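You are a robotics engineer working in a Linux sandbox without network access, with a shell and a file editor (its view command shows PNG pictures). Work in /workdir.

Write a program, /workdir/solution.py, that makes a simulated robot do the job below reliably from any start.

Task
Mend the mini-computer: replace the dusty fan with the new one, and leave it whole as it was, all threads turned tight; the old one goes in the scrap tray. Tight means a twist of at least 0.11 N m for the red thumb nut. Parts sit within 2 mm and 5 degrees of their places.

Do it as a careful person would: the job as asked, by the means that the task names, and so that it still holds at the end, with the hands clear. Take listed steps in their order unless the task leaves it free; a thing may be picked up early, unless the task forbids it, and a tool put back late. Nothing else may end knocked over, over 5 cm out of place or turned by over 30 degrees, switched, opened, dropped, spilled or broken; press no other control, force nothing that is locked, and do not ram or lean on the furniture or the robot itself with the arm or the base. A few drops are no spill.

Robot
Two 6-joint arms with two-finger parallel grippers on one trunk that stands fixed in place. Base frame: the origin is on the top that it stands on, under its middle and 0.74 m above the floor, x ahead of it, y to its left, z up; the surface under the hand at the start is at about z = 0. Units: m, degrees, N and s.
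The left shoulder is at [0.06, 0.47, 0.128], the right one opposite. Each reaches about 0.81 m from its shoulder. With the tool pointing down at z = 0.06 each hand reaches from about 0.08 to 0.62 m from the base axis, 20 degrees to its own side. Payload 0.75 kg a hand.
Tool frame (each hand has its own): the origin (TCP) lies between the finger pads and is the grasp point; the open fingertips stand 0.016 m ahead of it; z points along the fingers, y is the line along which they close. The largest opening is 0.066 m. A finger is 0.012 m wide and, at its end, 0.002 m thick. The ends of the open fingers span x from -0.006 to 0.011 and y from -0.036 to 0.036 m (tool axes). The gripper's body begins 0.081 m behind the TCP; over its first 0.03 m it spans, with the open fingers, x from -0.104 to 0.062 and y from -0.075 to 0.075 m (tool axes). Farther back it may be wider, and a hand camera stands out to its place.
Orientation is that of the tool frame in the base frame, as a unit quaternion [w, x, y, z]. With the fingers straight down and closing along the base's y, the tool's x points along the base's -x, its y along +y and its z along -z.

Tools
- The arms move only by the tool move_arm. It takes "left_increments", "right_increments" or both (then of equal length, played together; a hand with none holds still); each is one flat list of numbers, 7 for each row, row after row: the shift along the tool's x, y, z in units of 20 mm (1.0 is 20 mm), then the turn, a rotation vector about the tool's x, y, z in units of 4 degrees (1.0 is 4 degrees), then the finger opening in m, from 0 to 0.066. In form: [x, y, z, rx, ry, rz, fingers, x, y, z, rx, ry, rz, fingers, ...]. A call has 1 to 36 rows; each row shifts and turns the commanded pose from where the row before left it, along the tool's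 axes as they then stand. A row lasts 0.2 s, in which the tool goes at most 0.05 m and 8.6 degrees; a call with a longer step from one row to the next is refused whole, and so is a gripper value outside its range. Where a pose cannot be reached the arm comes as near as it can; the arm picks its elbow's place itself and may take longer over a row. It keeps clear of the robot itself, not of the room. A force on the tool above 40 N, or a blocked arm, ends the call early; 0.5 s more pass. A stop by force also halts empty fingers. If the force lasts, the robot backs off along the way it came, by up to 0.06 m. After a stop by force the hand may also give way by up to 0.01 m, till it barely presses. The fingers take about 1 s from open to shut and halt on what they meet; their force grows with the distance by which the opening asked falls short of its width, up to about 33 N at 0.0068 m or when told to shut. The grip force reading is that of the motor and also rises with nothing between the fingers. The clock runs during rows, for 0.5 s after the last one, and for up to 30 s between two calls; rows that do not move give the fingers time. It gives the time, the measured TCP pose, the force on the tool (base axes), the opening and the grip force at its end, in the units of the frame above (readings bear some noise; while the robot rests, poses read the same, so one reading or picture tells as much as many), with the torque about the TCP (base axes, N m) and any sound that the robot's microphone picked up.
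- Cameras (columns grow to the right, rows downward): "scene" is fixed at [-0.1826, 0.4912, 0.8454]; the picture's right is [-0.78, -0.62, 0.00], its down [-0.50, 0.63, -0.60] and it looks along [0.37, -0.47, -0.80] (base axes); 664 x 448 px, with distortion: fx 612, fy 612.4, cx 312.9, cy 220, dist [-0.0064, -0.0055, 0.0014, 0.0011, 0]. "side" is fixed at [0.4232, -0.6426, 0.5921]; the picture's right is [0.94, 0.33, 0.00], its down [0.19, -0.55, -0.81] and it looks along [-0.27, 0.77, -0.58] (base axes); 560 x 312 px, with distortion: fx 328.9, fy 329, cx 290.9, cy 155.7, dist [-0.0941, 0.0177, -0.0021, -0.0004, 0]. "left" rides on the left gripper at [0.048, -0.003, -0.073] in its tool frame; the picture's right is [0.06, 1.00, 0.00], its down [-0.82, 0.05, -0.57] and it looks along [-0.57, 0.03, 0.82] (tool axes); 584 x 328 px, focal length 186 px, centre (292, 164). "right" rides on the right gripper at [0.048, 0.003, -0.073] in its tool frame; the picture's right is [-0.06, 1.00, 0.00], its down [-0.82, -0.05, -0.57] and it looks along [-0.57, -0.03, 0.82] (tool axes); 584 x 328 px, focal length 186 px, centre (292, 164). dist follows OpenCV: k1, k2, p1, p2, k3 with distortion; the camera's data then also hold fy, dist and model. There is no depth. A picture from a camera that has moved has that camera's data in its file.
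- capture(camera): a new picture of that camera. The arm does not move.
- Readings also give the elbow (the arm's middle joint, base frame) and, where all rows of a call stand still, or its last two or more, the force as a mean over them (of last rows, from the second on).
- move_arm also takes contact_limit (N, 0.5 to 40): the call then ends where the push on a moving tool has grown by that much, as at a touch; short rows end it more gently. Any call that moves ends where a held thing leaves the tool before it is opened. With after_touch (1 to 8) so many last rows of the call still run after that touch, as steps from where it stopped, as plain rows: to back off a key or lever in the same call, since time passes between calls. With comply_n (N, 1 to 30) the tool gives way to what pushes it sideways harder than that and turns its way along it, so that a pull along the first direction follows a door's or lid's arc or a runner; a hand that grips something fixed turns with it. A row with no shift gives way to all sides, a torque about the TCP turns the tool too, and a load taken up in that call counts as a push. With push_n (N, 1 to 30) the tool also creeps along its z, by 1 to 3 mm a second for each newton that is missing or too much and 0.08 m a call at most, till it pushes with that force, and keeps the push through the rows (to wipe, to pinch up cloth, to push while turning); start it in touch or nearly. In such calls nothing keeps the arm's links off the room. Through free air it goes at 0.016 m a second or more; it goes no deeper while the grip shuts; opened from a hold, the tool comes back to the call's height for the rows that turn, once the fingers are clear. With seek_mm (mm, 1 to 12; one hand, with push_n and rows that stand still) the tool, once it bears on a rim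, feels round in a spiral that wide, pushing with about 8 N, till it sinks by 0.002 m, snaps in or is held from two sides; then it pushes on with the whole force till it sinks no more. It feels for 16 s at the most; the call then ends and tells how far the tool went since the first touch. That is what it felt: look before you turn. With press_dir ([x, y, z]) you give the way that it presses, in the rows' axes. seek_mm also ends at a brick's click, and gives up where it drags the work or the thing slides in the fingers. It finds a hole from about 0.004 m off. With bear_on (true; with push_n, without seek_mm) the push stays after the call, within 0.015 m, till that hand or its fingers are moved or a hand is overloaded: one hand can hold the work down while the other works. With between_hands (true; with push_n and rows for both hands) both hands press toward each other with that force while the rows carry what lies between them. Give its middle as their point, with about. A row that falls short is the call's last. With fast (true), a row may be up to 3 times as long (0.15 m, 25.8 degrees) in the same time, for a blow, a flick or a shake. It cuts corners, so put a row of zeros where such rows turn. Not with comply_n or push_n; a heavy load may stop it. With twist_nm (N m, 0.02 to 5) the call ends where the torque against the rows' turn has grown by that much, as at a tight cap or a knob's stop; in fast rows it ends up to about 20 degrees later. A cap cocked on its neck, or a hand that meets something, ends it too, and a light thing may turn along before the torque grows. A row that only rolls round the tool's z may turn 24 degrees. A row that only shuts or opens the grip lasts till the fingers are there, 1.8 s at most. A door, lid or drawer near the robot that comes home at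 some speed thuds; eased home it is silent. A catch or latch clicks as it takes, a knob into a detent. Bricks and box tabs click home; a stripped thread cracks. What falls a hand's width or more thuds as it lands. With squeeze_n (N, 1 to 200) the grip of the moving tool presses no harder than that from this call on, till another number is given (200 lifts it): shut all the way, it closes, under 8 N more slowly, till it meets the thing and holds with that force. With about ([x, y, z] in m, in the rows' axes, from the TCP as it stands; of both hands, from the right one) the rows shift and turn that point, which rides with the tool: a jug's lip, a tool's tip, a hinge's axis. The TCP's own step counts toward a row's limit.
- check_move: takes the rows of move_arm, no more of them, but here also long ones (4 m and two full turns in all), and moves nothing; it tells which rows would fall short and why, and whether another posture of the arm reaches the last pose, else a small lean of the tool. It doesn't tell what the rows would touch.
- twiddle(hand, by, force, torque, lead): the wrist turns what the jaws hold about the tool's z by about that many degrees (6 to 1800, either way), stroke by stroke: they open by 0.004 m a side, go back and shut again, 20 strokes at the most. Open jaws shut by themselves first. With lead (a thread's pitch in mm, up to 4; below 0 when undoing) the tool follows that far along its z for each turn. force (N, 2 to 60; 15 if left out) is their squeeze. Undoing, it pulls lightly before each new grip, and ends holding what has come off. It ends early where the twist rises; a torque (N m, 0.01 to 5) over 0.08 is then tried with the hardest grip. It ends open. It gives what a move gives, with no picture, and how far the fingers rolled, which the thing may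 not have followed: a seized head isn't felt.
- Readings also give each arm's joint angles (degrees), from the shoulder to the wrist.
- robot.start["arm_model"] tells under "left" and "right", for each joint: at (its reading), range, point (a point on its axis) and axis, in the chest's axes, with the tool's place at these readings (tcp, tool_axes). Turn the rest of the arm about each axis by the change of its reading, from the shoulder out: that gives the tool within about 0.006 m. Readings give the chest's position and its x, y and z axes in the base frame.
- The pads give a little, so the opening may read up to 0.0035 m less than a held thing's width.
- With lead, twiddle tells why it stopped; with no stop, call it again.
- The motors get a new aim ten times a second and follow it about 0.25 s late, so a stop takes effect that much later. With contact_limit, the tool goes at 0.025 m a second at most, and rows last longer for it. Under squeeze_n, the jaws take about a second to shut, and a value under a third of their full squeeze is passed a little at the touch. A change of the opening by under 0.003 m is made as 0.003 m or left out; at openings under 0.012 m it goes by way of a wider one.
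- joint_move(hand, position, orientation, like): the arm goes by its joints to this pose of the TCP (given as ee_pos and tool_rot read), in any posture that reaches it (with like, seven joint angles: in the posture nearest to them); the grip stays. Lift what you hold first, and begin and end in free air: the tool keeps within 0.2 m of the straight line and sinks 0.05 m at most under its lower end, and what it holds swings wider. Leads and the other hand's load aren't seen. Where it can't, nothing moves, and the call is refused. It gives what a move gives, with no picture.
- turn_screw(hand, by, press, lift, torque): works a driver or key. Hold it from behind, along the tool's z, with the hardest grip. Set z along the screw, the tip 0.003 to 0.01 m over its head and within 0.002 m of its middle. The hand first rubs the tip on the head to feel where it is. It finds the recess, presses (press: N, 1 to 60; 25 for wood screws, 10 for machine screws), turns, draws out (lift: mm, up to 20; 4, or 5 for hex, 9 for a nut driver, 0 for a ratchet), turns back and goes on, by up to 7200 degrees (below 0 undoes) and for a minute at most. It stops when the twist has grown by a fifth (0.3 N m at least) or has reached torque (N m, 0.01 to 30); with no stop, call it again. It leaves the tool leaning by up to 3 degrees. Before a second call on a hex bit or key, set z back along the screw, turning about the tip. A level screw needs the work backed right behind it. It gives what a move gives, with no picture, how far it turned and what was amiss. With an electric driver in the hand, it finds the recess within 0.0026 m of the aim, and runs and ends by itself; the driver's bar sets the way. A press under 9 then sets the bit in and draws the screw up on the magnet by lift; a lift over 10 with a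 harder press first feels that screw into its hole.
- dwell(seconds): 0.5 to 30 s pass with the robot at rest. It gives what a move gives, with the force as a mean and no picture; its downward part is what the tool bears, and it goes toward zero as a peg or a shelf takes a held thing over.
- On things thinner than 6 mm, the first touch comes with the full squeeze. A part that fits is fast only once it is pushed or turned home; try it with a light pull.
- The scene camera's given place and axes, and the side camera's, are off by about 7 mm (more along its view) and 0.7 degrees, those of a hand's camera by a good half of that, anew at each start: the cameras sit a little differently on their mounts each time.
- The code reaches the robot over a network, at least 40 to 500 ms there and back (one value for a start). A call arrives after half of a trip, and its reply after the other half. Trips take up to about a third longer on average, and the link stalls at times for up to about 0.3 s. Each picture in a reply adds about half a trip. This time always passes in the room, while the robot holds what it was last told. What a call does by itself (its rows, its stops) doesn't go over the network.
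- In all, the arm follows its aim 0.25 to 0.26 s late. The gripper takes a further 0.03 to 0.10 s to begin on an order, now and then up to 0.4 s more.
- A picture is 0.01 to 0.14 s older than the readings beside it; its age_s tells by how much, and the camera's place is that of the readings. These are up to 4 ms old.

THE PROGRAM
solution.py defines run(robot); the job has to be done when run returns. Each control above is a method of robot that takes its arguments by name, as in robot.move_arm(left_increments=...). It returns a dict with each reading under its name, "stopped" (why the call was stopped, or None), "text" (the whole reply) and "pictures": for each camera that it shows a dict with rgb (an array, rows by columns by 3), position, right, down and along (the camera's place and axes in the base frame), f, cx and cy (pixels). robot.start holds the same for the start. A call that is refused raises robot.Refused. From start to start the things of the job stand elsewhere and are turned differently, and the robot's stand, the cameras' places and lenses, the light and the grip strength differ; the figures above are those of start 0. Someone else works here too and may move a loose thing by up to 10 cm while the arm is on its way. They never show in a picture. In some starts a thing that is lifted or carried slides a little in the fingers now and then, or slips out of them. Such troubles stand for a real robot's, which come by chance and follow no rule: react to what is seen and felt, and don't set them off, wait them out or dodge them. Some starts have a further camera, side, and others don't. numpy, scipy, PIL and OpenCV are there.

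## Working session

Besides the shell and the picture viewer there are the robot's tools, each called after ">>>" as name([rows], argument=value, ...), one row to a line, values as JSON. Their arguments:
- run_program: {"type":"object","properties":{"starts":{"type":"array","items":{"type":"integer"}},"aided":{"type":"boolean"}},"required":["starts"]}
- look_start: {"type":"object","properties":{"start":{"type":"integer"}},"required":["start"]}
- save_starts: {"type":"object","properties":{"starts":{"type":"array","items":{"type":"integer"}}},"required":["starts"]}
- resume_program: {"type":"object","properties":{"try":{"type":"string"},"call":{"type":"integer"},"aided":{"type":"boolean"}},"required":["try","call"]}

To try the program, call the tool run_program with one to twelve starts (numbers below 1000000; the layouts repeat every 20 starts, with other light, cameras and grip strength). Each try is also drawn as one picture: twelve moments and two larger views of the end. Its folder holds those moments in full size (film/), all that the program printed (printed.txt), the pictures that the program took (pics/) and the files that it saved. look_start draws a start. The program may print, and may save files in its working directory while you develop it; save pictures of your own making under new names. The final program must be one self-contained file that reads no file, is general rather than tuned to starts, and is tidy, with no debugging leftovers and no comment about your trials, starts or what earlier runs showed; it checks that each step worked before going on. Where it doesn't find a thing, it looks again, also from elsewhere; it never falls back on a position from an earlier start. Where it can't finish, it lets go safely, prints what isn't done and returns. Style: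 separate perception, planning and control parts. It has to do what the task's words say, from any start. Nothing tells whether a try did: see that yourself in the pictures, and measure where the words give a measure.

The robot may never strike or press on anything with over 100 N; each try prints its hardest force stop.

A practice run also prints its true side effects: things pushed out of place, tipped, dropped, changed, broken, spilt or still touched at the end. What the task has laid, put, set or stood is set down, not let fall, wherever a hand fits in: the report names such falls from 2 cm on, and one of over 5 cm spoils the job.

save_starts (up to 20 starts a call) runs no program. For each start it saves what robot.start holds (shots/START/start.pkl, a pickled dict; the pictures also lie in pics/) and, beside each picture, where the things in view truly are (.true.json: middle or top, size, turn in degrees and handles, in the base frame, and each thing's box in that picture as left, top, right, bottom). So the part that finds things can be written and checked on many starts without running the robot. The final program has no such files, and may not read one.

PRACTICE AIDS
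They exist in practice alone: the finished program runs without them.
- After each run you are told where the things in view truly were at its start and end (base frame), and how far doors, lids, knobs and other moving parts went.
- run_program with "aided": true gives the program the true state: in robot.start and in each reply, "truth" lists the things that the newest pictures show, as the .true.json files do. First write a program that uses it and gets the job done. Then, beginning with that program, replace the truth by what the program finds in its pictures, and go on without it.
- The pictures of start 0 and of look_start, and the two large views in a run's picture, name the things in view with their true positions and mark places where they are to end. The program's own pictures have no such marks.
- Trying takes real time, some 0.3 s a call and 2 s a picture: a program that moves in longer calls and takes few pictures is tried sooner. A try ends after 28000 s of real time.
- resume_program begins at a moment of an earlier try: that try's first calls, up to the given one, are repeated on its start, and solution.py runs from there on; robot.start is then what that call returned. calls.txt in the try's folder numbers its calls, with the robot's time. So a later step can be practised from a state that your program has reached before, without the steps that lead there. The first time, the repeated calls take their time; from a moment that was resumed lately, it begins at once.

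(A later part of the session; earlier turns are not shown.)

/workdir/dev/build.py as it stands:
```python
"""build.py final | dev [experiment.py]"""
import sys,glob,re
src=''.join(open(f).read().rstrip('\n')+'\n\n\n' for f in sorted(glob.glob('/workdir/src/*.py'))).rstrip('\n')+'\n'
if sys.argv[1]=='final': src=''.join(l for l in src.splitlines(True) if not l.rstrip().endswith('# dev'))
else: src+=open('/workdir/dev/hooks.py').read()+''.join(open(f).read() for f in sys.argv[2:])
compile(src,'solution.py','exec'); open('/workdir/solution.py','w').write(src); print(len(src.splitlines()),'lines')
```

```bash
cd /workdir && cat src/a_geometry.py src/c_planning.py
```

```text
"""Mend the mini-computer: nut off, lid off, dusty fan to the scrap tray, new fan in, lid on, nut tight.

Parts of this file: geometry, perception, planning, control, and the job that ties them together.
Lengths are in metres. Angles are in degrees, except joint angles, which are in radians.
"""
import contextlib
import copy
import functools
import itertools
import math
from collections import namedtuple

import cv2
import numpy as np
from scipy.spatial.transform import Rotation

MM = 0.001

# ---------------------------------------------------------------------------------------------------------------------
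# Geometry
# ---------------------------------------------------------------------------------------------------------------------

X, Y, Z = np.eye(3)


def pose(rotation=None, position=(0, 0, 0)):
    result = np.eye(4)
    if rotation is not None:
        result[:3, :3] = rotation
    result[:3, 3] = position
    return result


def rotation_by(vector):
    """The rotation matrix of a rotation vector in radians."""
    return cv2.Rodrigues(np.asarray(vector, float))[0]


def rotation_vector(frame):
    return Rotation.from_matrix(frame[:3, :3]).as_rotvec()


def nearest_rotation(axes):
    left, _, right = np.linalg.svd(np.array(axes, float).T)
    return left @ right


def level(x=0.0, y=0.0, z=0.0, yaw=0.0):
    return pose(rotation_by(Z * math.radians(yaw)), (x, y, z))


def pointing_down(x=0.0, y=0.0, z=0.0, yaw=0.0):
    """A tool pose with the fingers straight down and the hand camera looking along the yaw."""
    return level(x, y, z, yaw) @ np.diag([-1.0, 1.0, -1.0, 1.0])


def inverse(frame):
    return pose(frame[:3, :3].T, -frame[:3, :3].T @ frame[:3, 3])


def carry(frame, points):
    return np.asarray(points, float) @ frame[:3, :3].T + frame[:3, 3]


def raised(frame, height):
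    return level(z=height) @ frame


def yaw_of(frame):
    return math.degrees(math.atan2(frame[1, 0], frame[0, 0]))


def tilt_of(frame):
    return math.degrees(math.acos(min(1.0, abs(frame[2, 2]))))


def levelled(frame, height):
    return level(frame[0, 3], frame[1, 3], height, yaw_of(frame))


def with_yaw(frame, yaw):
    return level(*frame[:3, 3], yaw)


def offset_between(goal, frame):
    """The shift and the turn (radians) that take a frame to its goal, as six numbers."""
    return np.r_[goal[:3, 3] - frame[:3, 3], rotation_vector(goal @ inverse(frame))]


def apart(first, second):
    """How far two frames lie apart, seen from above."""
    return float(np.linalg.norm((first - second)[:2, 3]))


def turn_between(goal, frame):
    """The turn about the vertical, in degrees, that takes a frame to its goal."""
    return (yaw_of(goal) - yaw_of(frame) + 180) % 360 - 180


def unit(vectors):
    return vectors / np.maximum(np.linalg.norm(vectors, axis=-1, keepdims=True), 1e-12)


def grid(*axes):
    return np.stack(np.meshgrid(*axes, indexing="ij"), -1).reshape(-1, len(axes))


def spread(half, step):
    count = int(half / step + 1e-6)
    return step * np.arange(-count, count + 1)


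def ring(radius, count):
    angles = np.arange(count) * 2 * math.pi / count
    return radius * np.stack([np.cos(angles), np.sin(angles), 0 * angles], 1)


# ---------------------------------------------------------------------------------------------------------------------
# Planning
# ---------------------------------------------------------------------------------------------------------------------

TURNING_JOINTS = [0, 1, 3, 4, 5, 6]
SHOULDER, ELBOW, WRIST, ROLL = 1, 2, [3, 4, 5], 5
GRIPPER_BODY = np.vstack([grid((-104, 66), (-55, -20, 20, 55), [-90]), grid((-60, -20, 20), (-72, 72), [-90])]) * MM


class Linkage:
    """The kinematics of one arm, from the robot's own model of it."""

    def __init__(self, model, chest):
        self.home = np.radians(model["at"])[TURNING_JOINTS]
        self.limits = np.radians(model["range"])[TURNING_JOINTS]
        self.axes = unit(np.array(model["axis"])[TURNING_JOINTS]) @ chest[:3, :3].T
        self.pivots = carry(chest, np.array(model["point"])[TURNING_JOINTS])
        self.home_tool = chest @ pose(nearest_rotation(model["tool_axes"]), model["tcp"])
        self.roll_sense = np.sign(self.axes[ROLL] @ self.home_tool[:3, 2])
        self.axes[ROLL], self.pivots[ROLL] = self.roll_sense * self.home_tool[:3, 2], self.home_tool[:3, 3]

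    def tool_and_jacobian(self, joints):
        moved, axes, pivots = np.eye(4), [], []
        for axis, pivot, angle in zip(self.axes, self.pivots, joints - self.home):
            axes.append(moved[:3, :3] @ axis)
            pivots.append(carry(moved, pivot))
            turn = rotation_by(axis * angle)
            moved = moved @ pose(turn, pivot - turn @ pivot)
        tool = moved @ self.home_tool
        return tool, np.c_[np.cross(axes, tool[:3, 3] - pivots), axes].T

    def tool(self, joints):
        return self.tool_and_jacobian(joints)[0]

    def solve(self, goal, joints):
        for _ in range(30):
            tool, jacobian = self.tool_and_jacobian(joints)
            error = offset_between(goal, tool)
            if abs(error).max() < 1e-6:
                break
            step = np.linalg.solve(jacobian.T @ jacobian + 1e-7 * np.eye(6), jacobian.T @ error)
            joints = joints + step * min(1.0, 0.3 / abs(step).max())
        return joints

    def path(self, first, last, pace):
        """Joint angles, one set a row, that take the tool along a line, bent round the arm's base, easing in and out."""
        poses = [self.tool(first + (last - first) * share) for share in np.linspace(0, 1, 9)]
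        turn = sum(np.linalg.norm(offset_between(*pair)[3:]) for pair in zip(poses, poses[1:]))
        start, way = poses[0][:3, 3], (poses[-1] - poses[0])[:3, 3]
        count = math.ceil(max(np.linalg.norm(way) / pace, math.degrees(turn) / 7.5, 0.1))
        speeds = np.r_[0.25, 0.75, np.ones(count - 2), 0.75, 0.25] if count > 2 else np.ones(count)
        nearest, result = [min(np.linalg.norm(self.outward(end)), 0.27) for end in (start, start + way)], []
        for share in np.cumsum(speeds) / speeds.sum():
            joints, point = first + (last - first) * share, start + way * share
            away = self.outward(point)
            point += unit(away) * max(0.0, np.interp(share, (0, 1), nearest) - np.linalg.norm(away))
            result.append(self.solve(pose(self.tool(joints)[:3, :3], point), joints))
        return result

    def outward(self, point):
        """The level way from the arm's base to a point."""
        return (point - self.pivots[0]) * (1, 1, 0)

    def bearing(self, frame):
        away = self.outward(frame[:3, 3])
        return math.degrees(math.atan2(away[1], away[0]))

    def posture(self, goal):
        """The joint angles, elbow up, that put the tool at a goal."""
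        joints = np.radians([self.axes[0, 2] * self.bearing(goal), 20, 75, 0, 85, 0])
        joints[ROLL] = self.roll_sense * rotation_vector(inverse(self.tool(joints)) @ goal)[2]
        return (self.solve(goal, joints) + math.pi) % (2 * math.pi) - math.pi

    def roll(self, goal):
        """The angle by which the wrist is rolled about the tool's z at a goal."""
        return self.roll_sense * math.degrees(self.posture(goal)[ROLL])

    def upright(self, frame, height, roll=0.0):
        """The tool pointing down above a frame, with the wrist rolled by an angle about the tool's z."""
        return pointing_down(frame[0, 3], frame[1, 3], frame[2, 3] + height, self.bearing(frame) - roll)

    def ease(self, goal):
        """How comfortably a goal is reached, in degrees of spare joint travel; below zero it is out of reach."""
        joints = self.posture(goal)
        if abs(offset_between(goal, self.tool(joints))).max() > MM:
            return -90.0
        spare = np.degrees(np.minimum(joints - self.limits[:, 0], self.limits[:, 1] - joints))
        return float(min(spare[ELBOW] - 20, 3 * (spare.min() - 5), 50))

    def suits(self, goal, least):
        """Whether a goal is reached with some ease, and with the elbow not so far back that it might meet a wall."""
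        return self.ease(goal) >= least and self.posture(goal)[SHOULDER] > math.radians(-17)

    def within_reach(self, goal, least):
        """The goal, drawn toward the middle of the arm's range as far as it takes to suit the arm."""
        away = self.outward(goal[:3, 3])
        drawn = (pose(None, share * (0.35 * unit(away) - away)) @ goal for share in np.linspace(0, 1, 41))
        return next((frame for frame in drawn if self.suits(frame, least)), goal)

    def vantage(self, goal, frame, least):
        """The goal, swung about a frame that it looks at as far as it takes to suit the arm."""
        point, away = frame[:3, 3], self.outward(frame[:3, 3])
        axis = unit(np.cross(Z, away)) * np.sign(0.35 - np.linalg.norm(away))
        turns = (rotation_by(axis * angle) for angle in np.radians(np.arange(0, 41, 2)))
        swung = (pose(turn, point - turn @ point) @ goal for turn in turns)
        return next((frame for frame in swung if self.suits(frame, least)), self.within_reach(goal, least))

    def covers(self, places, least):
        """At which places on the table the upright tool works with some ease, both low down and raised."""
        radii, ahead = np.arange(0.15, 0.7, 0.01), unit(X * 0.2 - self.pivots[0] * (0, 1, 0))
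        suited = [all(self.suits(self.upright(level(*(self.pivots[0] + radius * ahead)[:2]), height), least)
                      for height in (0.02, 0.13)) for radius in radii]
        return np.interp(np.linalg.norm(places - self.pivots[0, :2], axis=1), radii, suited, 0, 0) > 0.5


def rows_between(first, last):
    """The shifts and turns, in move_arm's units and within its limits, that lead from one tool pose to another."""
    step = inverse(first) @ last
    shift, turn = step[:3, 3], np.degrees(rotation_vector(step))
    only_rolls = max(np.linalg.norm(shift), np.linalg.norm(turn[:2])) < 1e-6
    if only_rolls and abs(turn[2]) < 23.5:
        return [[0, 0, 0, 0, 0, turn[2] / 4]]
    count = math.ceil(max(np.linalg.norm(shift) / 0.048, np.linalg.norm(turn) / 8.4))
    return [[*shift @ rotation_by(np.radians(turn) * row / count) / 0.02 / count, *turn / 4 / count]
            for row in range(count)]


def with_fewest_joints(effect, change):
    """A change of joint angles with much the same effect that spares the big, sticky joints where it can."""
    for used in (WRIST, [0] + WRIST, [ELBOW] + WRIST, [0, ELBOW] + WRIST):
        smaller = np.zeros(6)
        smaller[used] = np.linalg.lstsq(effect[:, used], effect @ change, rcond=None)[0]
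        if np.linalg.norm(effect @ (change - smaller)) < 0.7:
            return smaller
    return change


class Bench:
    """A map of where the bare table has been seen. What hides a wide piece of it is taken to be tall."""

    CELL, TRUNK, WIDE, BERTH = 5 * MM, 0.05, 0.085, 0.10
    XS, YS = np.arange(-0.2, 0.65, CELL), np.arange(-0.55, 0.55, CELL)
    PLACES = grid(XS, YS)

    def __init__(self):
        self.bare = np.zeros((len(self.XS), len(self.YS)), bool)
        self.from_tall = np.zeros(self.bare.shape)

    def distance_to(self, mask):
        return cv2.distanceTransform((~mask).astype(np.uint8), cv2.DIST_L2, 5) * self.CELL

    def add(self, view):
        table = view.colour_maps(self.XS, self.YS, 0.0)[1]["table"].astype(np.uint8)
        self.bare |= cv2.morphologyEx(cv2.medianBlur(table, 3), cv2.MORPH_OPEN, np.ones((5, 5), np.uint8)) > 0

    def under(self, footprints):
        """The cells that lie under some things, each given by its corners."""
        mask = np.zeros(self.bare.shape, np.uint8)
        for corners in footprints:
            cv2.fillConvexPoly(mask, cv2.convexHull(self.cells(corners)[:, ::-1]), 1)
        return mask > 0

    def find_tall_things(self, low_footprints):
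        low = self.bare | self.under(low_footprints)
        tall = ~low & (self.distance_to(self.distance_to(low) > self.WIDE) < 1.4 * self.WIDE)
        self.from_tall = np.minimum(self.distance_to(tall) - self.distance_to(~tall),
                                    np.hypot(self.XS[:, None], self.YS) - self.TRUNK)

    def cells(self, points):
        index = ((points[..., :2] - self.PLACES[0]) / self.CELL).round().astype(np.int32)
        return index.clip(0, np.array(self.bare.shape) - 1)

    def elbow_room(self, points):
        """How far each point lies from the nearest tall thing; below zero it is inside one."""
        return self.from_tall[tuple(np.moveaxis(self.cells(points), -1, 0))]

    def room_on_way(self, linkage, start, end, rolls):
        """The least room that the gripper's body has on straight ways between places, as the wrist rolls evenly."""
        shares = np.linspace(0, 1, 13)[:, None]
        places = (start + shares[..., None] * (end - start)) @ (1, 1j)
        yaws = np.angle(places - linkage.pivots[0, :2] @ (1, 1j)) - np.radians(np.interp(shares, (0, 1), rolls))
        body = places + np.exp(1j * yaws) * (GRIPPER_BODY[:, :2] @ (-1, 1j))[:, None, None]
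        return self.elbow_room(np.stack([body.real, body.imag], -1)).min((0, 1))

    def detour(self, linkage, start, goal):
        """Where to pass, and roll the wrist, between two tool poses so as to keep off tall things; None if straight."""
        ends, rolls = [start[None, :2, 3], goal[None, :2, 3]], [linkage.roll(start), linkage.roll(goal)]
        needed = min(0.03, *(self.room_on_way(linkage, end, end, [roll] * 2)[0] for end, roll in zip(ends, rolls))) - 0.01
        straight = self.room_on_way(linkage, *ends, rolls)[0]
        if straight > needed:
            return None
        places = self.PLACES[::7][linkage.covers(self.PLACES[::7], 6)]
        room = np.min([self.room_on_way(linkage, end, places, [roll] * 2) for end, roll in zip(ends, rolls)]
                      + [self.room_on_way(linkage, places, places, rolls)], 0)
        best = (np.minimum(room, needed) - 0.02 * sum(np.linalg.norm(places - end, axis=1) for end in ends)).argmax()
        return level(*places[best]) if room[best] > straight else None

    def spot(self, radius, near, footprints, linkages):
        """A roomy place near a frame where a thing of some radius can stand within the arms' reach, or None."""
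        room = self.distance_to(~np.pad(self.bare[1:-1, 1:-1], 1) | self.under(footprints)).ravel() - radius
        merit = np.minimum(room, 0.04) + 0.2 * np.minimum(self.from_tall.ravel(), 0.17)
        merit -= 0.08 * np.linalg.norm(self.PLACES - near[:2, 3], axis=1)
        for ease, margin in ((18, 0.015), (12, 0.01), (8, 0.0)):
            good = (room > margin) & (self.from_tall.ravel() > self.BERTH - 0.015 + margin)
            good &= np.all([linkage.covers(self.PLACES, ease) for linkage in linkages], 0)
            if good.any():
                return level(*self.PLACES[np.where(good, merit, -1).argmax()])
        return None


class Part:
    """How a part is held, and where it belongs in the computer's frame.

    It meets its pins or stud with its `guide` point when it is `entry` above its seat. `play` is how far it may lie
    from where it is thought to be in the fingers. In setting it down the hand may go `overrun` lower than expected.
    """

    def __init__(self, shape, seat, grips, width, opening, squeeze, play, entry, guide=(0, 0, 0), overrun=0.012):
        self.shape, self.seat, self.grips, self.play, self.overrun = shape, seat, grips, play, overrun
        self.width, self.opening, self.squeeze, self.entry, self.guide = width, opening, squeeze, entry, guide

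    def variants(self, frame):
        """The poses of the part that are as good as this one."""
        return [frame @ level(yaw=yaw) for yaw in range(0, 360, self.shape.symmetry or 30)]

    def nearest_variant(self, frame, other):
        if not self.shape.symmetry:
            return frame @ level(yaw=turn_between(other, frame))
        return min(self.variants(frame), key=lambda variant: abs(turn_between(other, variant)))


def fan_part(shape):
    return Part(shape, level(x=-0.016, z=0.023), [pointing_down(z=0.020)], width=0.050, opening=0.066, squeeze=18,
                play=Slack((3 * MM, MM, 2 * MM), (2, 4, 2)), entry=0.012)


THE_OLD_FAN, THE_NEW_FAN = fan_part(OLD_FAN), fan_part(NEW_FAN)
THE_LID = Part(LID, level(z=0.027), [pointing_down(-0.008, 0, 0.042, 180), pointing_down(-0.022, 0, 0.042, 0)],
               width=0.043, opening=0.060, squeeze=25, play=Slack((3 * MM, MM, 2 * MM), (2, 4, 2)), entry=0.010,
               guide=(0.040, 0, 0.021))
THE_NUT = Part(NUT, level(x=0.040, z=0.054), [pointing_down(z=0.0215)], width=0.020, opening=0.036, squeeze=30,
               play=Slack((3 * MM, MM, 2 * MM), 0.5), entry=0.004, overrun=0.006)
```

```bash
cd /workdir && cat src/b_perception.py; cat dev/sm.py; python3 dev/build.py dev
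```

```text
# ---------------------------------------------------------------------------------------------------------------------
# Perception: pictures
# ---------------------------------------------------------------------------------------------------------------------

# Tests on log(red / green), log(blue / green) and brightness.
COLOURS = {
    "table": lambda r, b, lit: (b - r > 0.17) & (b > -0.01) & (b < 0.3) & (r < -0.1) & (lit > 40),
    "grey": lambda r, b, lit: (abs(r) < 0.13) & (abs(b) < 0.13) & (lit > 45),
    "white": lambda r, b, lit: (abs(r) < 0.16) & (abs(b) < 0.2) & (lit > 135),
    "red": lambda r, b, lit: (r > 0.42) & (b > -0.25),
    "pink": lambda r, b, lit: (r > 0.12) & (r < 0.46) & (abs(b) < 0.16) & (lit > 70),
    "blue": lambda r, b, lit: (b > 0.3) & (r < 0.0),
    "green": lambda r, b, lit: (r < -0.07) & (b < -0.05),
    "tan": lambda r, b, lit: (r > 0.0) & (r < 0.35) & (b < -0.1),
}

# Weights on red, green, blue and colourfulness: what rises across an edge.
LIGHT = np.array([0.3, 0.55, 0.15, 0.0])
VIVID = np.array([0.3, 0.55, 0.15, 1.0])
WARM = np.array([1.0, 0.0, -0.5, 0.0])
COOL = np.array([-0.5, 0.0, 1.0, 0.0])
REDDISH = np.array([1.0, -1.0, 0.0, 0.0])
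DEEP_RED = np.array([0.35, -0.7, -0.3, 0.0])
BLUISH = np.array([0.0, -1.0, 1.0, 0.0])
GREENISH = np.array([-1.0, 2.0, -1.0, 0.0])


def fixed_cameras(robot):
    return [name for name in ("scene", "side") if name in robot.start["pictures"]]


class View:
    """A picture with its camera, and a mask of the pixels that the hand or its load hides."""

    def __init__(self, picture):
        rgb = np.asarray(picture["rgb"], np.float32)
        self.image = np.dstack([rgb, rgb.max(2) - rgb.min(2)])
        self.hidden = np.zeros(rgb.shape[:2], np.uint8)
        self.focal = np.array([picture["f"], picture.get("fy", picture["f"])], float)
        self.centre = np.array([picture["cx"], picture["cy"]], float) - 0.5
        self.distortion = np.array(picture.get("dist", np.zeros(5)), float)
        self.camera = pose(nearest_rotation([picture["right"], picture["down"], picture["along"]]), picture["position"])

    def placed(self, camera):
        """The same picture with the camera given in another frame."""
        other = copy.copy(self)
        other.camera = camera
        return other

    def project(self, points):
        local = carry(inverse(self.camera), points)
        x, y = np.moveaxis(local[..., :2] / np.maximum(local[..., 2:], MM), -1, 0)
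        if self.distortion.any():
            k1, k2, p1, p2, k3 = self.distortion
            r2 = np.minimum(x * x + y * y, 2.0)
            gain = 1 + r2 * (k1 + r2 * (k2 + r2 * k3))
            x, y = (x * gain + 2 * p1 * x * y + p2 * (r2 + 2 * x * x),
                    y * gain + 2 * p2 * x * y + p1 * (r2 + 2 * y * y))
        return np.stack([x, y], -1) * self.focal + self.centre

    def sample(self, pixels, image=None):
        return cv2.remap(self.image if image is None else image, pixels.astype(np.float32), None, cv2.INTER_LINEAR,
                         borderMode=cv2.BORDER_REPLICATE)

    def shows(self, pixels):
        limit = np.array(self.hidden.shape[::-1]) - 3
        index = np.clip(pixels, 0, limit).round().astype(int)
        return ((pixels > 2) & (pixels < limit)).all(-1) & (self.hidden[index[..., 1], index[..., 0]] == 0)

    def hide(self, pixels, margin=2):
        outline = cv2.convexHull(np.clip(pixels, -5000, 5000).round().astype(np.int32))
        cv2.fillConvexPoly(self.hidden, outline, 1)
        cv2.polylines(self.hidden, [outline], True, 1, 2 * margin + 1)

    def colour_maps(self, xs, ys, height):
        """For a level grid of points: which of them show, and which have each colour."""
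        pixels = self.project(grid(xs, ys, [height]).reshape(len(xs), len(ys), 3))
        rgb = self.sample(pixels, cv2.GaussianBlur(self.image, (0, 0), 0.6))
        red, green, blue = np.moveaxis(np.log(rgb[..., :3] + 8), -1, 0)
        shown = self.shows(pixels)
        return shown, {name: test(red - green, blue - green, rgb @ LIGHT) & shown for name, test in COLOURS.items()}


# ---------------------------------------------------------------------------------------------------------------------
# Perception: what the things look like
# ---------------------------------------------------------------------------------------------------------------------

Edges = namedtuple("Edges", "point along rising facing weights fine")


def pick(edges, chosen):
    return Edges(*(column[chosen] for column in edges))


class Shape:
    """The look of a thing, built from millimetres; its origin lies under its middle.

    Coloured patches in its top plane say roughly where it is; its edges then give the exact pose. `roughness` is by
    how many pixels they may stray from their line, and `clear` the share of them that match in a clear sighting.
    """

    def __init__(self, name, size, top, symmetry, clear=0.75, roughness=0.4):
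        self.name, self.size, self.top, self.symmetry = name, np.array(size) * MM, top * MM, symmetry
        self.clear, self.roughness = clear, roughness
        self.rows, self.patches, self.blocks = [], [], []

    def edge(self, points, along, rising, weights, facing=(0, 0, 0), fine=False):
        """Edge points; the weighted colour rises toward `rising`, and they show from the `facing` side only."""
        count = len(points)
        columns = [np.broadcast_to(np.asarray(c, float), (count, np.shape(c)[-1]))
                   for c in (points * MM, along, rising, facing, weights)]
        self.rows.append(columns + [np.full(count, fine)])

    def line(self, start, end, count, rising, weights, **how):
        start, end = np.array(start, float), np.array(end, float)
        self.edge(start + (np.arange(count)[:, None] + 0.5) / count * (end - start), unit(end - start), rising,
                  weights, **how)

    def rectangle(self, middle, half, count, weights, outward=1, facing=0, upward=0.0, corner=4, fine=False):
        for normal in (X, Y, -X, -Y):
            along = np.cross(Z, normal)
            centre, reach = middle + normal * (abs(normal[:2]) @ half), along * (abs(along[:2]) @ half - corner)
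            self.line(centre - reach, centre + reach, count, outward * normal, weights,
                      facing=facing * normal + upward * Z, fine=fine)

    def circle(self, middle, radius, count, weights, outward=1, facing=0, fine=False):
        normal = ring(1, count)
        self.edge(middle + radius * normal, np.cross(Z, normal), outward * normal, weights, facing * normal, fine)

    def patch(self, colours, points):
        self.patches.append((colours.split(), np.array(points, float)[:, :2] * MM))

    def block(self, low, high):
        """A part of the thing that hides the edges behind it."""
        self.blocks.append((np.array(low) * MM, np.array(high) * MM))

    def corners(self, frame):
        return carry(frame, grid((-0.5, 0.5), (-0.5, 0.5), (0, 1)) * self.size)

    def edges_from(self, eye):
        edges = Edges(*map(np.concatenate, zip(*self.rows)))
        sight = edges.point - eye + 1e-9
        clear = (edges.facing * sight).sum(1) <= 0
        for low, high in self.blocks:
            first, second = (low - eye) / sight, (high - eye) / sight
            enter, leave = np.minimum(first, second).max(1), np.maximum(first, second).min(1)
            clear &= (enter > leave) | (enter > 0.995)
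        return pick(edges, clear)


def border(half_x, half_y):
    """Points round a rectangle."""
    return np.vstack([grid((-half_x, half_x), spread(half_y, 10)), grid(spread(half_x, 10), (-half_y, half_y))])


def lid_shape(with_nut):
    shape = Shape("lid", (130, 116, 37), top=23, symmetry=360, clear=0.92)
    shape.rectangle((0, 0, 23), (65, 58), 24, WARM, outward=-1, corner=5)
    for x, side in grid(np.arange(-52, 9, 5), (1, -1)):
        for way in (1, -1):
            shape.line((x + way, 29 * side, 23), (x + way, 49 * side, 23), 3, way * X, LIGHT, fine=True)
            shape.edge(np.array([[x, (39 + 11 * way) * side, 23]]), X, way * side * Y, LIGHT, fine=True)
    shape.block((-58, -23, 23), (14, 23, 38))
    shape.patch("grey", np.vstack([border(60, 54), grid((22, 58), spread(50, 10))]))
    shape.patch("table", border(78, 71))
    if with_nut:
        shape.block((29, -11, 23), (51, 11, 40))
        shape.patch("red", ring(6, 8) + (40, 0, 0))
    else:
        shape.circle((40, 0, 23), 2.8, 12, LIGHT, fine=True)
    return shape


def case_shape():
    shape = Shape("computer", (130, 116, 30), top=12, symmetry=360, clear=0.8)
    shape.rectangle((0, 0, 10.6), (60, 53), 20, VIVID, outward=-1, facing=-1)
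    shape.rectangle((0, 0, 26.6), (65, 58), 20, COOL, facing=-1, upward=0.15, corner=6)
    shape.rectangle((0, 0, 30), (61.8, 55), 20, COOL, facing=-1, upward=-0.7, corner=6)
    shape.rectangle((-16, 0, 10.6), (23.6, 24), 12, REDDISH, outward=-1, facing=1, upward=-0.1, corner=2)
    shape.rectangle((36, 34, 12.6), (15, 11), 8, BLUISH, outward=-1, corner=2)
    shape.rectangle((38, -30, 12.6), (11, 15), 8, GREENISH, corner=2)
    shape.block((-39, -23.5, 0), (7, 23.5, 35))
    for side in (1, -1):
        shape.block((61.5 * side - 1.5, -56, 0), (61.5 * side + 1.5, 56, 29.9))
        shape.block((-63, 54.5 * side - 1.5, 0), (63, 54.5 * side + 1.5, 29.9))
    shape.patch("green", np.vstack([grid(spread(25, 8) - 20, (-42, -34, 34, 42)), grid((20, 30, 50), (-5, 5, 14))]))
    shape.patch("blue table", grid((28, 36, 44), (30, 38)))
    shape.patch("grey", grid((34, 42), (-38, -30, -22)))
    return shape


def fan_shape(name, hub, blades, hub_radius):
    shape = Shape(name, (50, 50, 12), top=12, symmetry=90)
    shape.rectangle((0, 0, 12), (25, 25), 14, VIVID, facing=-1)
    shape.rectangle((0, 0, 0), (25, 25), 14, VIVID, facing=1)
    shape.circle((0, 0, 11.8), hub_radius, 24, LIGHT, outward=-1)
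    shape.circle((0, 0, 12), 23.3, 36, LIGHT, facing=-1, fine=True)
    for x, y in grid((-20, 20), (-20, 20)):
        shape.circle((x, y, 12), 1.8, 8, LIGHT, fine=True)
    shape.patch(hub, np.vstack([ring(2, 3), ring(6, 8)]))
    shape.patch(blades, ring(16, 20))
    shape.patch("table pink green red", ring(43, 28))
    return shape


def nut_shape():
    shape = Shape("thumb nut", (20, 20, 16), top=12, symmetry=0, clear=0.8, roughness=1.0)
    shape.circle((0, 0, 15.05), 9.7, 83, DEEP_RED, outward=-1, facing=-1)
    shape.circle((0, 0, 4.6), 9.45, 59, DEEP_RED, outward=-1, facing=1)
    shape.circle((0, 0, 16), 1.8, 16, LIGHT, fine=True)
    shape.patch("red", np.vstack([ring(4, 6), ring(7, 10)]))
    shape.patch("table grey pink", ring(22, 20))
    shape.patch("table grey pink green", ring(40, 20))
    return shape


def tray_shape():
    shape = Shape("scrap tray", (140, 120, 28), top=14, symmetry=180)
    shape.rectangle((0, 0, 28), (70, 60), 20, REDDISH, outward=-1, facing=-1, corner=10)
    shape.rectangle((0, 0, 1), (70, 60), 20, REDDISH, outward=-1, facing=1, corner=10)
    shape.patch("red", border(60, 50))
    shape.patch("red", border(35, 25))
    shape.patch("table", border(80, 70))
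    return shape


CLOSED_LID, LID, CASE, NUT = lid_shape(with_nut=True), lid_shape(with_nut=False), case_shape(), nut_shape()
NEW_FAN = fan_shape("new fan", "white", "blue", 10.0)
OLD_FAN = fan_shape("dusty fan", "tan", "tan", 10.5)
SCRAP_TRAY = tray_shape()

# One finger in tool axes, with the jaws shut: its sharp edges with the side of the background, and its two solid parts.
FINGER_EDGES = [((3.4, 0, 15.9), (-3.9, -0.3, 16.2), 6, Z), ((-2.6, -0.3, 12.8), (-24.3, -6.25, -47.4), 30, -X),
                ((8.6, -2.3, 14.8), (17.5, -22.3, -30.2), 30, X), ((10.1, -6.35, -43.2), (17.1, -7.1, -50.6), 12, -X),
                ((18.0, -7.6, -55.6), (7.6, -7.6, -55.6), 12, Z), ((19.2, -4.5, -39.0), (26.6, -10.45, -46.4), 10, X)]
FINGER_PARTS = [[(-33, -9, -70), (-3.8, 0, 16.4), (5.2, 0, 16.2), (8.3, -1.7, 16.2), (17.5, -22.3, -30.2),
                 (0, -30, -60)],
                [(19.2, -4.5, -39), (26.6, -10.5, -46.4), (30, -45, -47), (-10, -45, -70), (-10, -9, -66)]]


def finger_shape(gap):
    shape = Shape("fingers", (0, 0, 0), top=0, symmetry=360)
    for side in (1, -1):
        for start, end, count, rising in FINGER_EDGES:
            start, end = (np.array([start, end]) - Y * gap / MM / 2) * (1, side, 1)
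            shape.line(start, end, count, rising, LIGHT)
    return shape


# ---------------------------------------------------------------------------------------------------------------------
# Perception: finding things
# ---------------------------------------------------------------------------------------------------------------------

Sighting = namedtuple("Sighting", "frame share count")
Slack = namedtuple("Slack", "shift turn")
NOTHING = Sighting(None, 0.0, 0)


def better(first, second):
    """The sighting that matches the picture better; the first one if there is little between them."""
    return second if second.share * second.count > 1.03 * first.share * first.count else first


def visible_edges(view, shape, frame):
    return shape.edges_from(carry(inverse(frame), view.camera[:3, 3]))


def edge_pixels(view, edges, frame):
    """Where the edge points fall in the picture, and their normals toward the rising side."""
    pixels = view.project(carry(frame, edges.point))
    along = unit(view.project(carry(frame, edges.point + 1e-4 * edges.along)) - pixels)
    normals = along[:, ::-1] * (-1, 1)
    rising = view.project(carry(frame, edges.point + 1e-4 * edges.rising)) - pixels
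    return pixels, normals * np.where((rising * normals).sum(1) < 0, -1, 1)[:, None]


def nearest_steps(view, pixels, normals, weights, reach):
    """The strongest rise of colour within some pixels along each normal: its place, and whether there is one."""
    steps = spread(reach + 1.0, 0.5)
    line = pixels[:, None] + steps[None, :, None] * normals[:, None]
    sideways = (normals[:, ::-1] * (-0.7, 0.7))[:, None]
    profile = np.einsum("nmc,nc->nm", sum(view.sample(line + k * sideways) for k in (-1, 0, 1)) / 3, weights)
    slope = profile[:, 2:] - profile[:, :-2]
    slope = (slope[:, :-2] + 2 * slope[:, 1:-1] + slope[:, 2:]) / 4
    before, here, after, steps = slope[:, :-2], slope[:, 1:-1], slope[:, 2:], steps[3:-3]
    merit = np.where((here >= before) & (here > after), here, 0) * np.exp(-0.5 * (steps / reach) ** 2)
    best = np.arange(len(pixels)), merit.argmax(1)
    bend = np.minimum(before[best] - 2 * here[best] + after[best], -1e-6)
    offsets = steps[best[1]] + 0.25 * np.clip((before[best] - after[best]) / bend, -1, 1)
    return pixels + offsets[:, None] * normals, merit[best] > 4


def fit_edges(view, shape, prior, slack, start=None, reaches=(5, 3, 2, 1.5), pivot=None):
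    """Move a shape, within some slack of its prior pose, till its edges lie on those of the picture."""
    pivot = carry(prior, shape.top * Z) if pivot is None else pivot
    stiffness = np.diag(np.r_[np.broadcast_to(slack.shift, 3), np.radians(np.broadcast_to(slack.turn, 3))] ** -2.0)
    frame = prior if start is None else start
    change = frame @ inverse(prior)
    state = np.r_[carry(change, pivot) - pivot, rotation_vector(change)]
    for reach in reaches:
        edges = visible_edges(view, shape, frame)
        if reach > 3:
            edges = pick(edges, ~edges.fine)
        if len(edges.point) < 8:
            return NOTHING
        pixels, normals = edge_pixels(view, edges, frame)
        shown = view.shows(pixels)
        targets, found = nearest_steps(view, pixels, normals, edges.weights, max(reach, 2.5 * shape.roughness))
        for step in range(5):
            points = carry(frame, edges.point)
            pixels = view.project(points)
            misses = ((targets - pixels) * normals).sum(1)
            slopes = np.stack([((view.project(points + d) - pixels) * normals).sum(1) for d in np.eye(3) * 1e-5], 1)
            jacobian = np.c_[slopes, np.cross(points - pivot - state[:3], slopes)] * 1e5
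            trust = 4 * (shown & found) / (1 + (misses / max(shape.roughness, 0.5 * reach / (1 + step))) ** 2) ** 2
            state = state + np.linalg.solve(jacobian.T * trust @ jacobian + stiffness,
                                            jacobian.T @ (trust * misses) - stiffness @ state)
            turn = rotation_by(state[3:])
            frame = pose(turn, pivot + state[:3] - turn @ pivot) @ prior
    count = int((shown & found & (abs(misses) < shape.roughness + 0.4)).sum())
    return Sighting(frame, count / max(shown.sum(), 0.15 * len(shown), 30), count)


def fit_slid(view, shape, frame, slack, shifts):
    """The pose of a shape that can only have slid, by about one of some shifts."""
    return functools.reduce(better, (fit_edges(view, shape, pose(None, shift) @ frame, slack) for shift in shifts))


def best_shift(view, shape, frame, shifts, blur):
    """Of many shifts of a shape, the one that puts its bold edges on the most contrast: (contrast, frame)."""
    edges = visible_edges(view, shape, frame)
    edges = pick(edges, ~edges.fine)
    edges = pick(edges, slice(None, None, 1 + len(edges.point) // 110))
    across = blur * edge_pixels(view, edges, frame)[1]
    image = cv2.GaussianBlur(view.image, (0, 0), 0.6 * blur)
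    pixels = view.project(carry(frame, edges.point) + shifts[:, None])
    rises = np.einsum("snc,nc->sn", view.sample(pixels + across, image) - view.sample(pixels - across, image),
                      edges.weights)
    scores = (np.tanh(rises / 25) * view.shows(pixels)).mean(1)
    return scores.max(), pose(None, shifts[scores.argmax()]) @ frame


def colour_candidates(view, shape, around, radius, least=0.45, most=3):
    """Level poses near a frame at which the shape's patches have their colours, as (merit, frame), best first."""
    cell = 2 * MM if shape.size[0] < 0.06 else 4 * MM
    rim = 1 + int(max(np.linalg.norm(points, axis=1).max() for _, points in shape.patches) / cell + 0.5)
    steps = spread(radius + rim * cell, cell)
    xs, ys = around[0, 3] + steps, around[1, 3] + steps
    shown, maps = view.colour_maps(xs, ys, around[2, 3] + shape.top)
    layers = [(sum(maps[name] for name in names) > 0) + np.float32(0.35) * ~shown for names, _ in shape.patches]
    yaws = np.arange(0, shape.symmetry, 7.5) if shape.size[0] > 0.06 else [0.0]
    merits = np.ones((len(yaws),) + shown.shape, np.float32)
    for merit, yaw in zip(merits, yaws):
        for layer, (_, points) in zip(layers, shape.patches):
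            kernel = np.zeros((2 * rim + 1,) * 2, np.float32)
            np.add.at(kernel, tuple((points @ level(yaw=yaw)[:2, :2].T / cell).round().astype(int).T + rim), 1)
            merit *= cv2.filter2D(layer, -1, kernel / len(points), borderType=cv2.BORDER_CONSTANT).clip(0)
    merits = merits ** (1 / len(layers)) * (np.hypot(*np.meshgrid(steps, steps)) <= radius)
    found = []
    while len(found) < most and merits.max() > least:
        k, i, j = np.unravel_index(merits.argmax(), merits.shape)
        found.append((float(merits[k, i, j]), level(xs[i], ys[j], around[2, 3], yaws[k])))
        alike = abs((np.array(yaws) - yaws[k] + 180) % 360 - 180) < 50
        merits[alike] *= np.hypot(*np.meshgrid(xs - xs[i], ys - ys[j], indexing="ij")) > shape.size[0] / 2
    return found


def fit_roughly_placed(view, shape, guess, slack, lean=0):
    """The pose of a shape from a guess that may be off by a centimetre, by some lean, and by any yaw for a fan."""
    turns = np.arange(0, 90, 6) if shape.symmetry == 90 else spread(8 + lean, 4) if shape.symmetry else [0]
    step, sight = shape.size[0] / 40 + MM, unit(guess[:3, 3] - view.camera[:3, 3])
    shifts = grid(spread(4 * step, step), spread(4 * step, step), [0])
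    if np.min(slack.shift) >= MM:
        shifts = (shifts[:, None] + spread(0.016, 0.008)[:, None] * sight).reshape(-1, 3)
    frames = [guess @ pose(rotation_by(tilt), shape.top * Z) @ level(z=-shape.top, yaw=turn)
              for tilt in ring(math.radians(lean), 8 if lean else 1) for turn in turns]
    ranked = sorted((best_shift(view, shape, frame, shifts, 2.5) for frame in frames), key=lambda entry: -entry[0])
    best = NOTHING
    for _, frame in ranked[:5 if lean else 2]:
        rough = fit_edges(view, shape, frame, slack, reaches=(7, 5, 4)).frame
        for nudge in (0, -2.5 * MM, 2.5 * MM) if rough is not None else ():
            best = better(best, fit_edges(view, shape, frame, slack, rough @ level(x=nudge), (3, 2, 2, 1.5)))
    return best


def fit_either_way_round(view, shape, guess, slack, lean=0):
    """As fit_roughly_placed, but a doubtful match is tried once more, also turned end for end."""
    best = first = fit_roughly_placed(view, shape, guess, slack, lean)
    if shape.symmetry == 360 and 0.4 < first.share < shape.clear:
        for yaw in (0, 180):
            best = better(best, fit_roughly_placed(view, shape, first.frame @ level(yaw=yaw), slack))
    return best


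def locate(view, shape, guess, slack, radius):
    """A shape's pose in a picture: where it is thought to be, else wherever it shows within the radius."""
    best = better(fit_edges(view, shape, guess, slack), fit_either_way_round(view, shape, guess, slack))
    if best.share < shape.clear:
        starts = [guess] + [frame for _, frame in colour_candidates(view, shape, guess, radius)]
        for lean, start in list(itertools.product((0, 20) if np.min(slack.turn) > 10 else (0,), starts))[1:]:
            best = better(best, fit_either_way_round(view, shape, start, slack, lean))
            if best.share > shape.clear:
                break
    return best


def search(views, shape, height, slack, possible):
    """The pose of a shape that stands at about some height, at any place that a test deems possible, or None."""
    best, frame = 0.42, None
    for view in views:
        for merit, guess in colour_candidates(view, shape, level(x=0.22, z=height), 0.5, most=5):
            found = fit_roughly_placed(view, shape, guess, slack) if merit > best and possible(guess) else NOTHING
            if merit * found.share > best:
                best, frame = merit * found.share, found.frame
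    return frame


def camera_mount(view, tool, gap):
    """Where a hand camera truly sits on its tool, from how the open fingers show in its picture."""
    own, fingers, nominal = view.placed(np.eye(4)), finger_shape(gap), inverse(view.camera) @ tool
    shifts = grid(spread(9, 1.2), spread(11, 1.2), spread(16, 1.6)) * MM
    start = best_shift(own, fingers, nominal, shifts, 3)[1]
    found = fit_edges(own, fingers, nominal, Slack(5 * MM, 0.35), start, (6, 4, 3, 2, 2), pivot=np.zeros(3))
    return found._replace(frame=inverse(found.frame))


def hide_fingers(view, tool, gap):
    for side in (1, -1):
        for part in FINGER_PARTS:
            view.hide(view.project(carry(tool, (np.array(part) * MM - Y * gap / 2) * (1, side, 1))))


"""summary of runs: sm.py 023"""
import sys,glob,re
for d in sorted(glob.glob('/workdir/runs/%s_*'%sys.argv[1]),key=lambda d:int(d.split('start')[1])):
    L=open(d+'/out.txt').read().splitlines(); print('##',d.split('/')[-1],L[-1][:60]); step=''
    for l in L:
        if '===' in l and 'setback' not in l: step=l.split()[-1]
        if re.search('SETBACK|Error|Traceback|sits|twist|detour|stir|in tray|refused',l): print('  ',step[:12],l[:130])
1642 lines
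```

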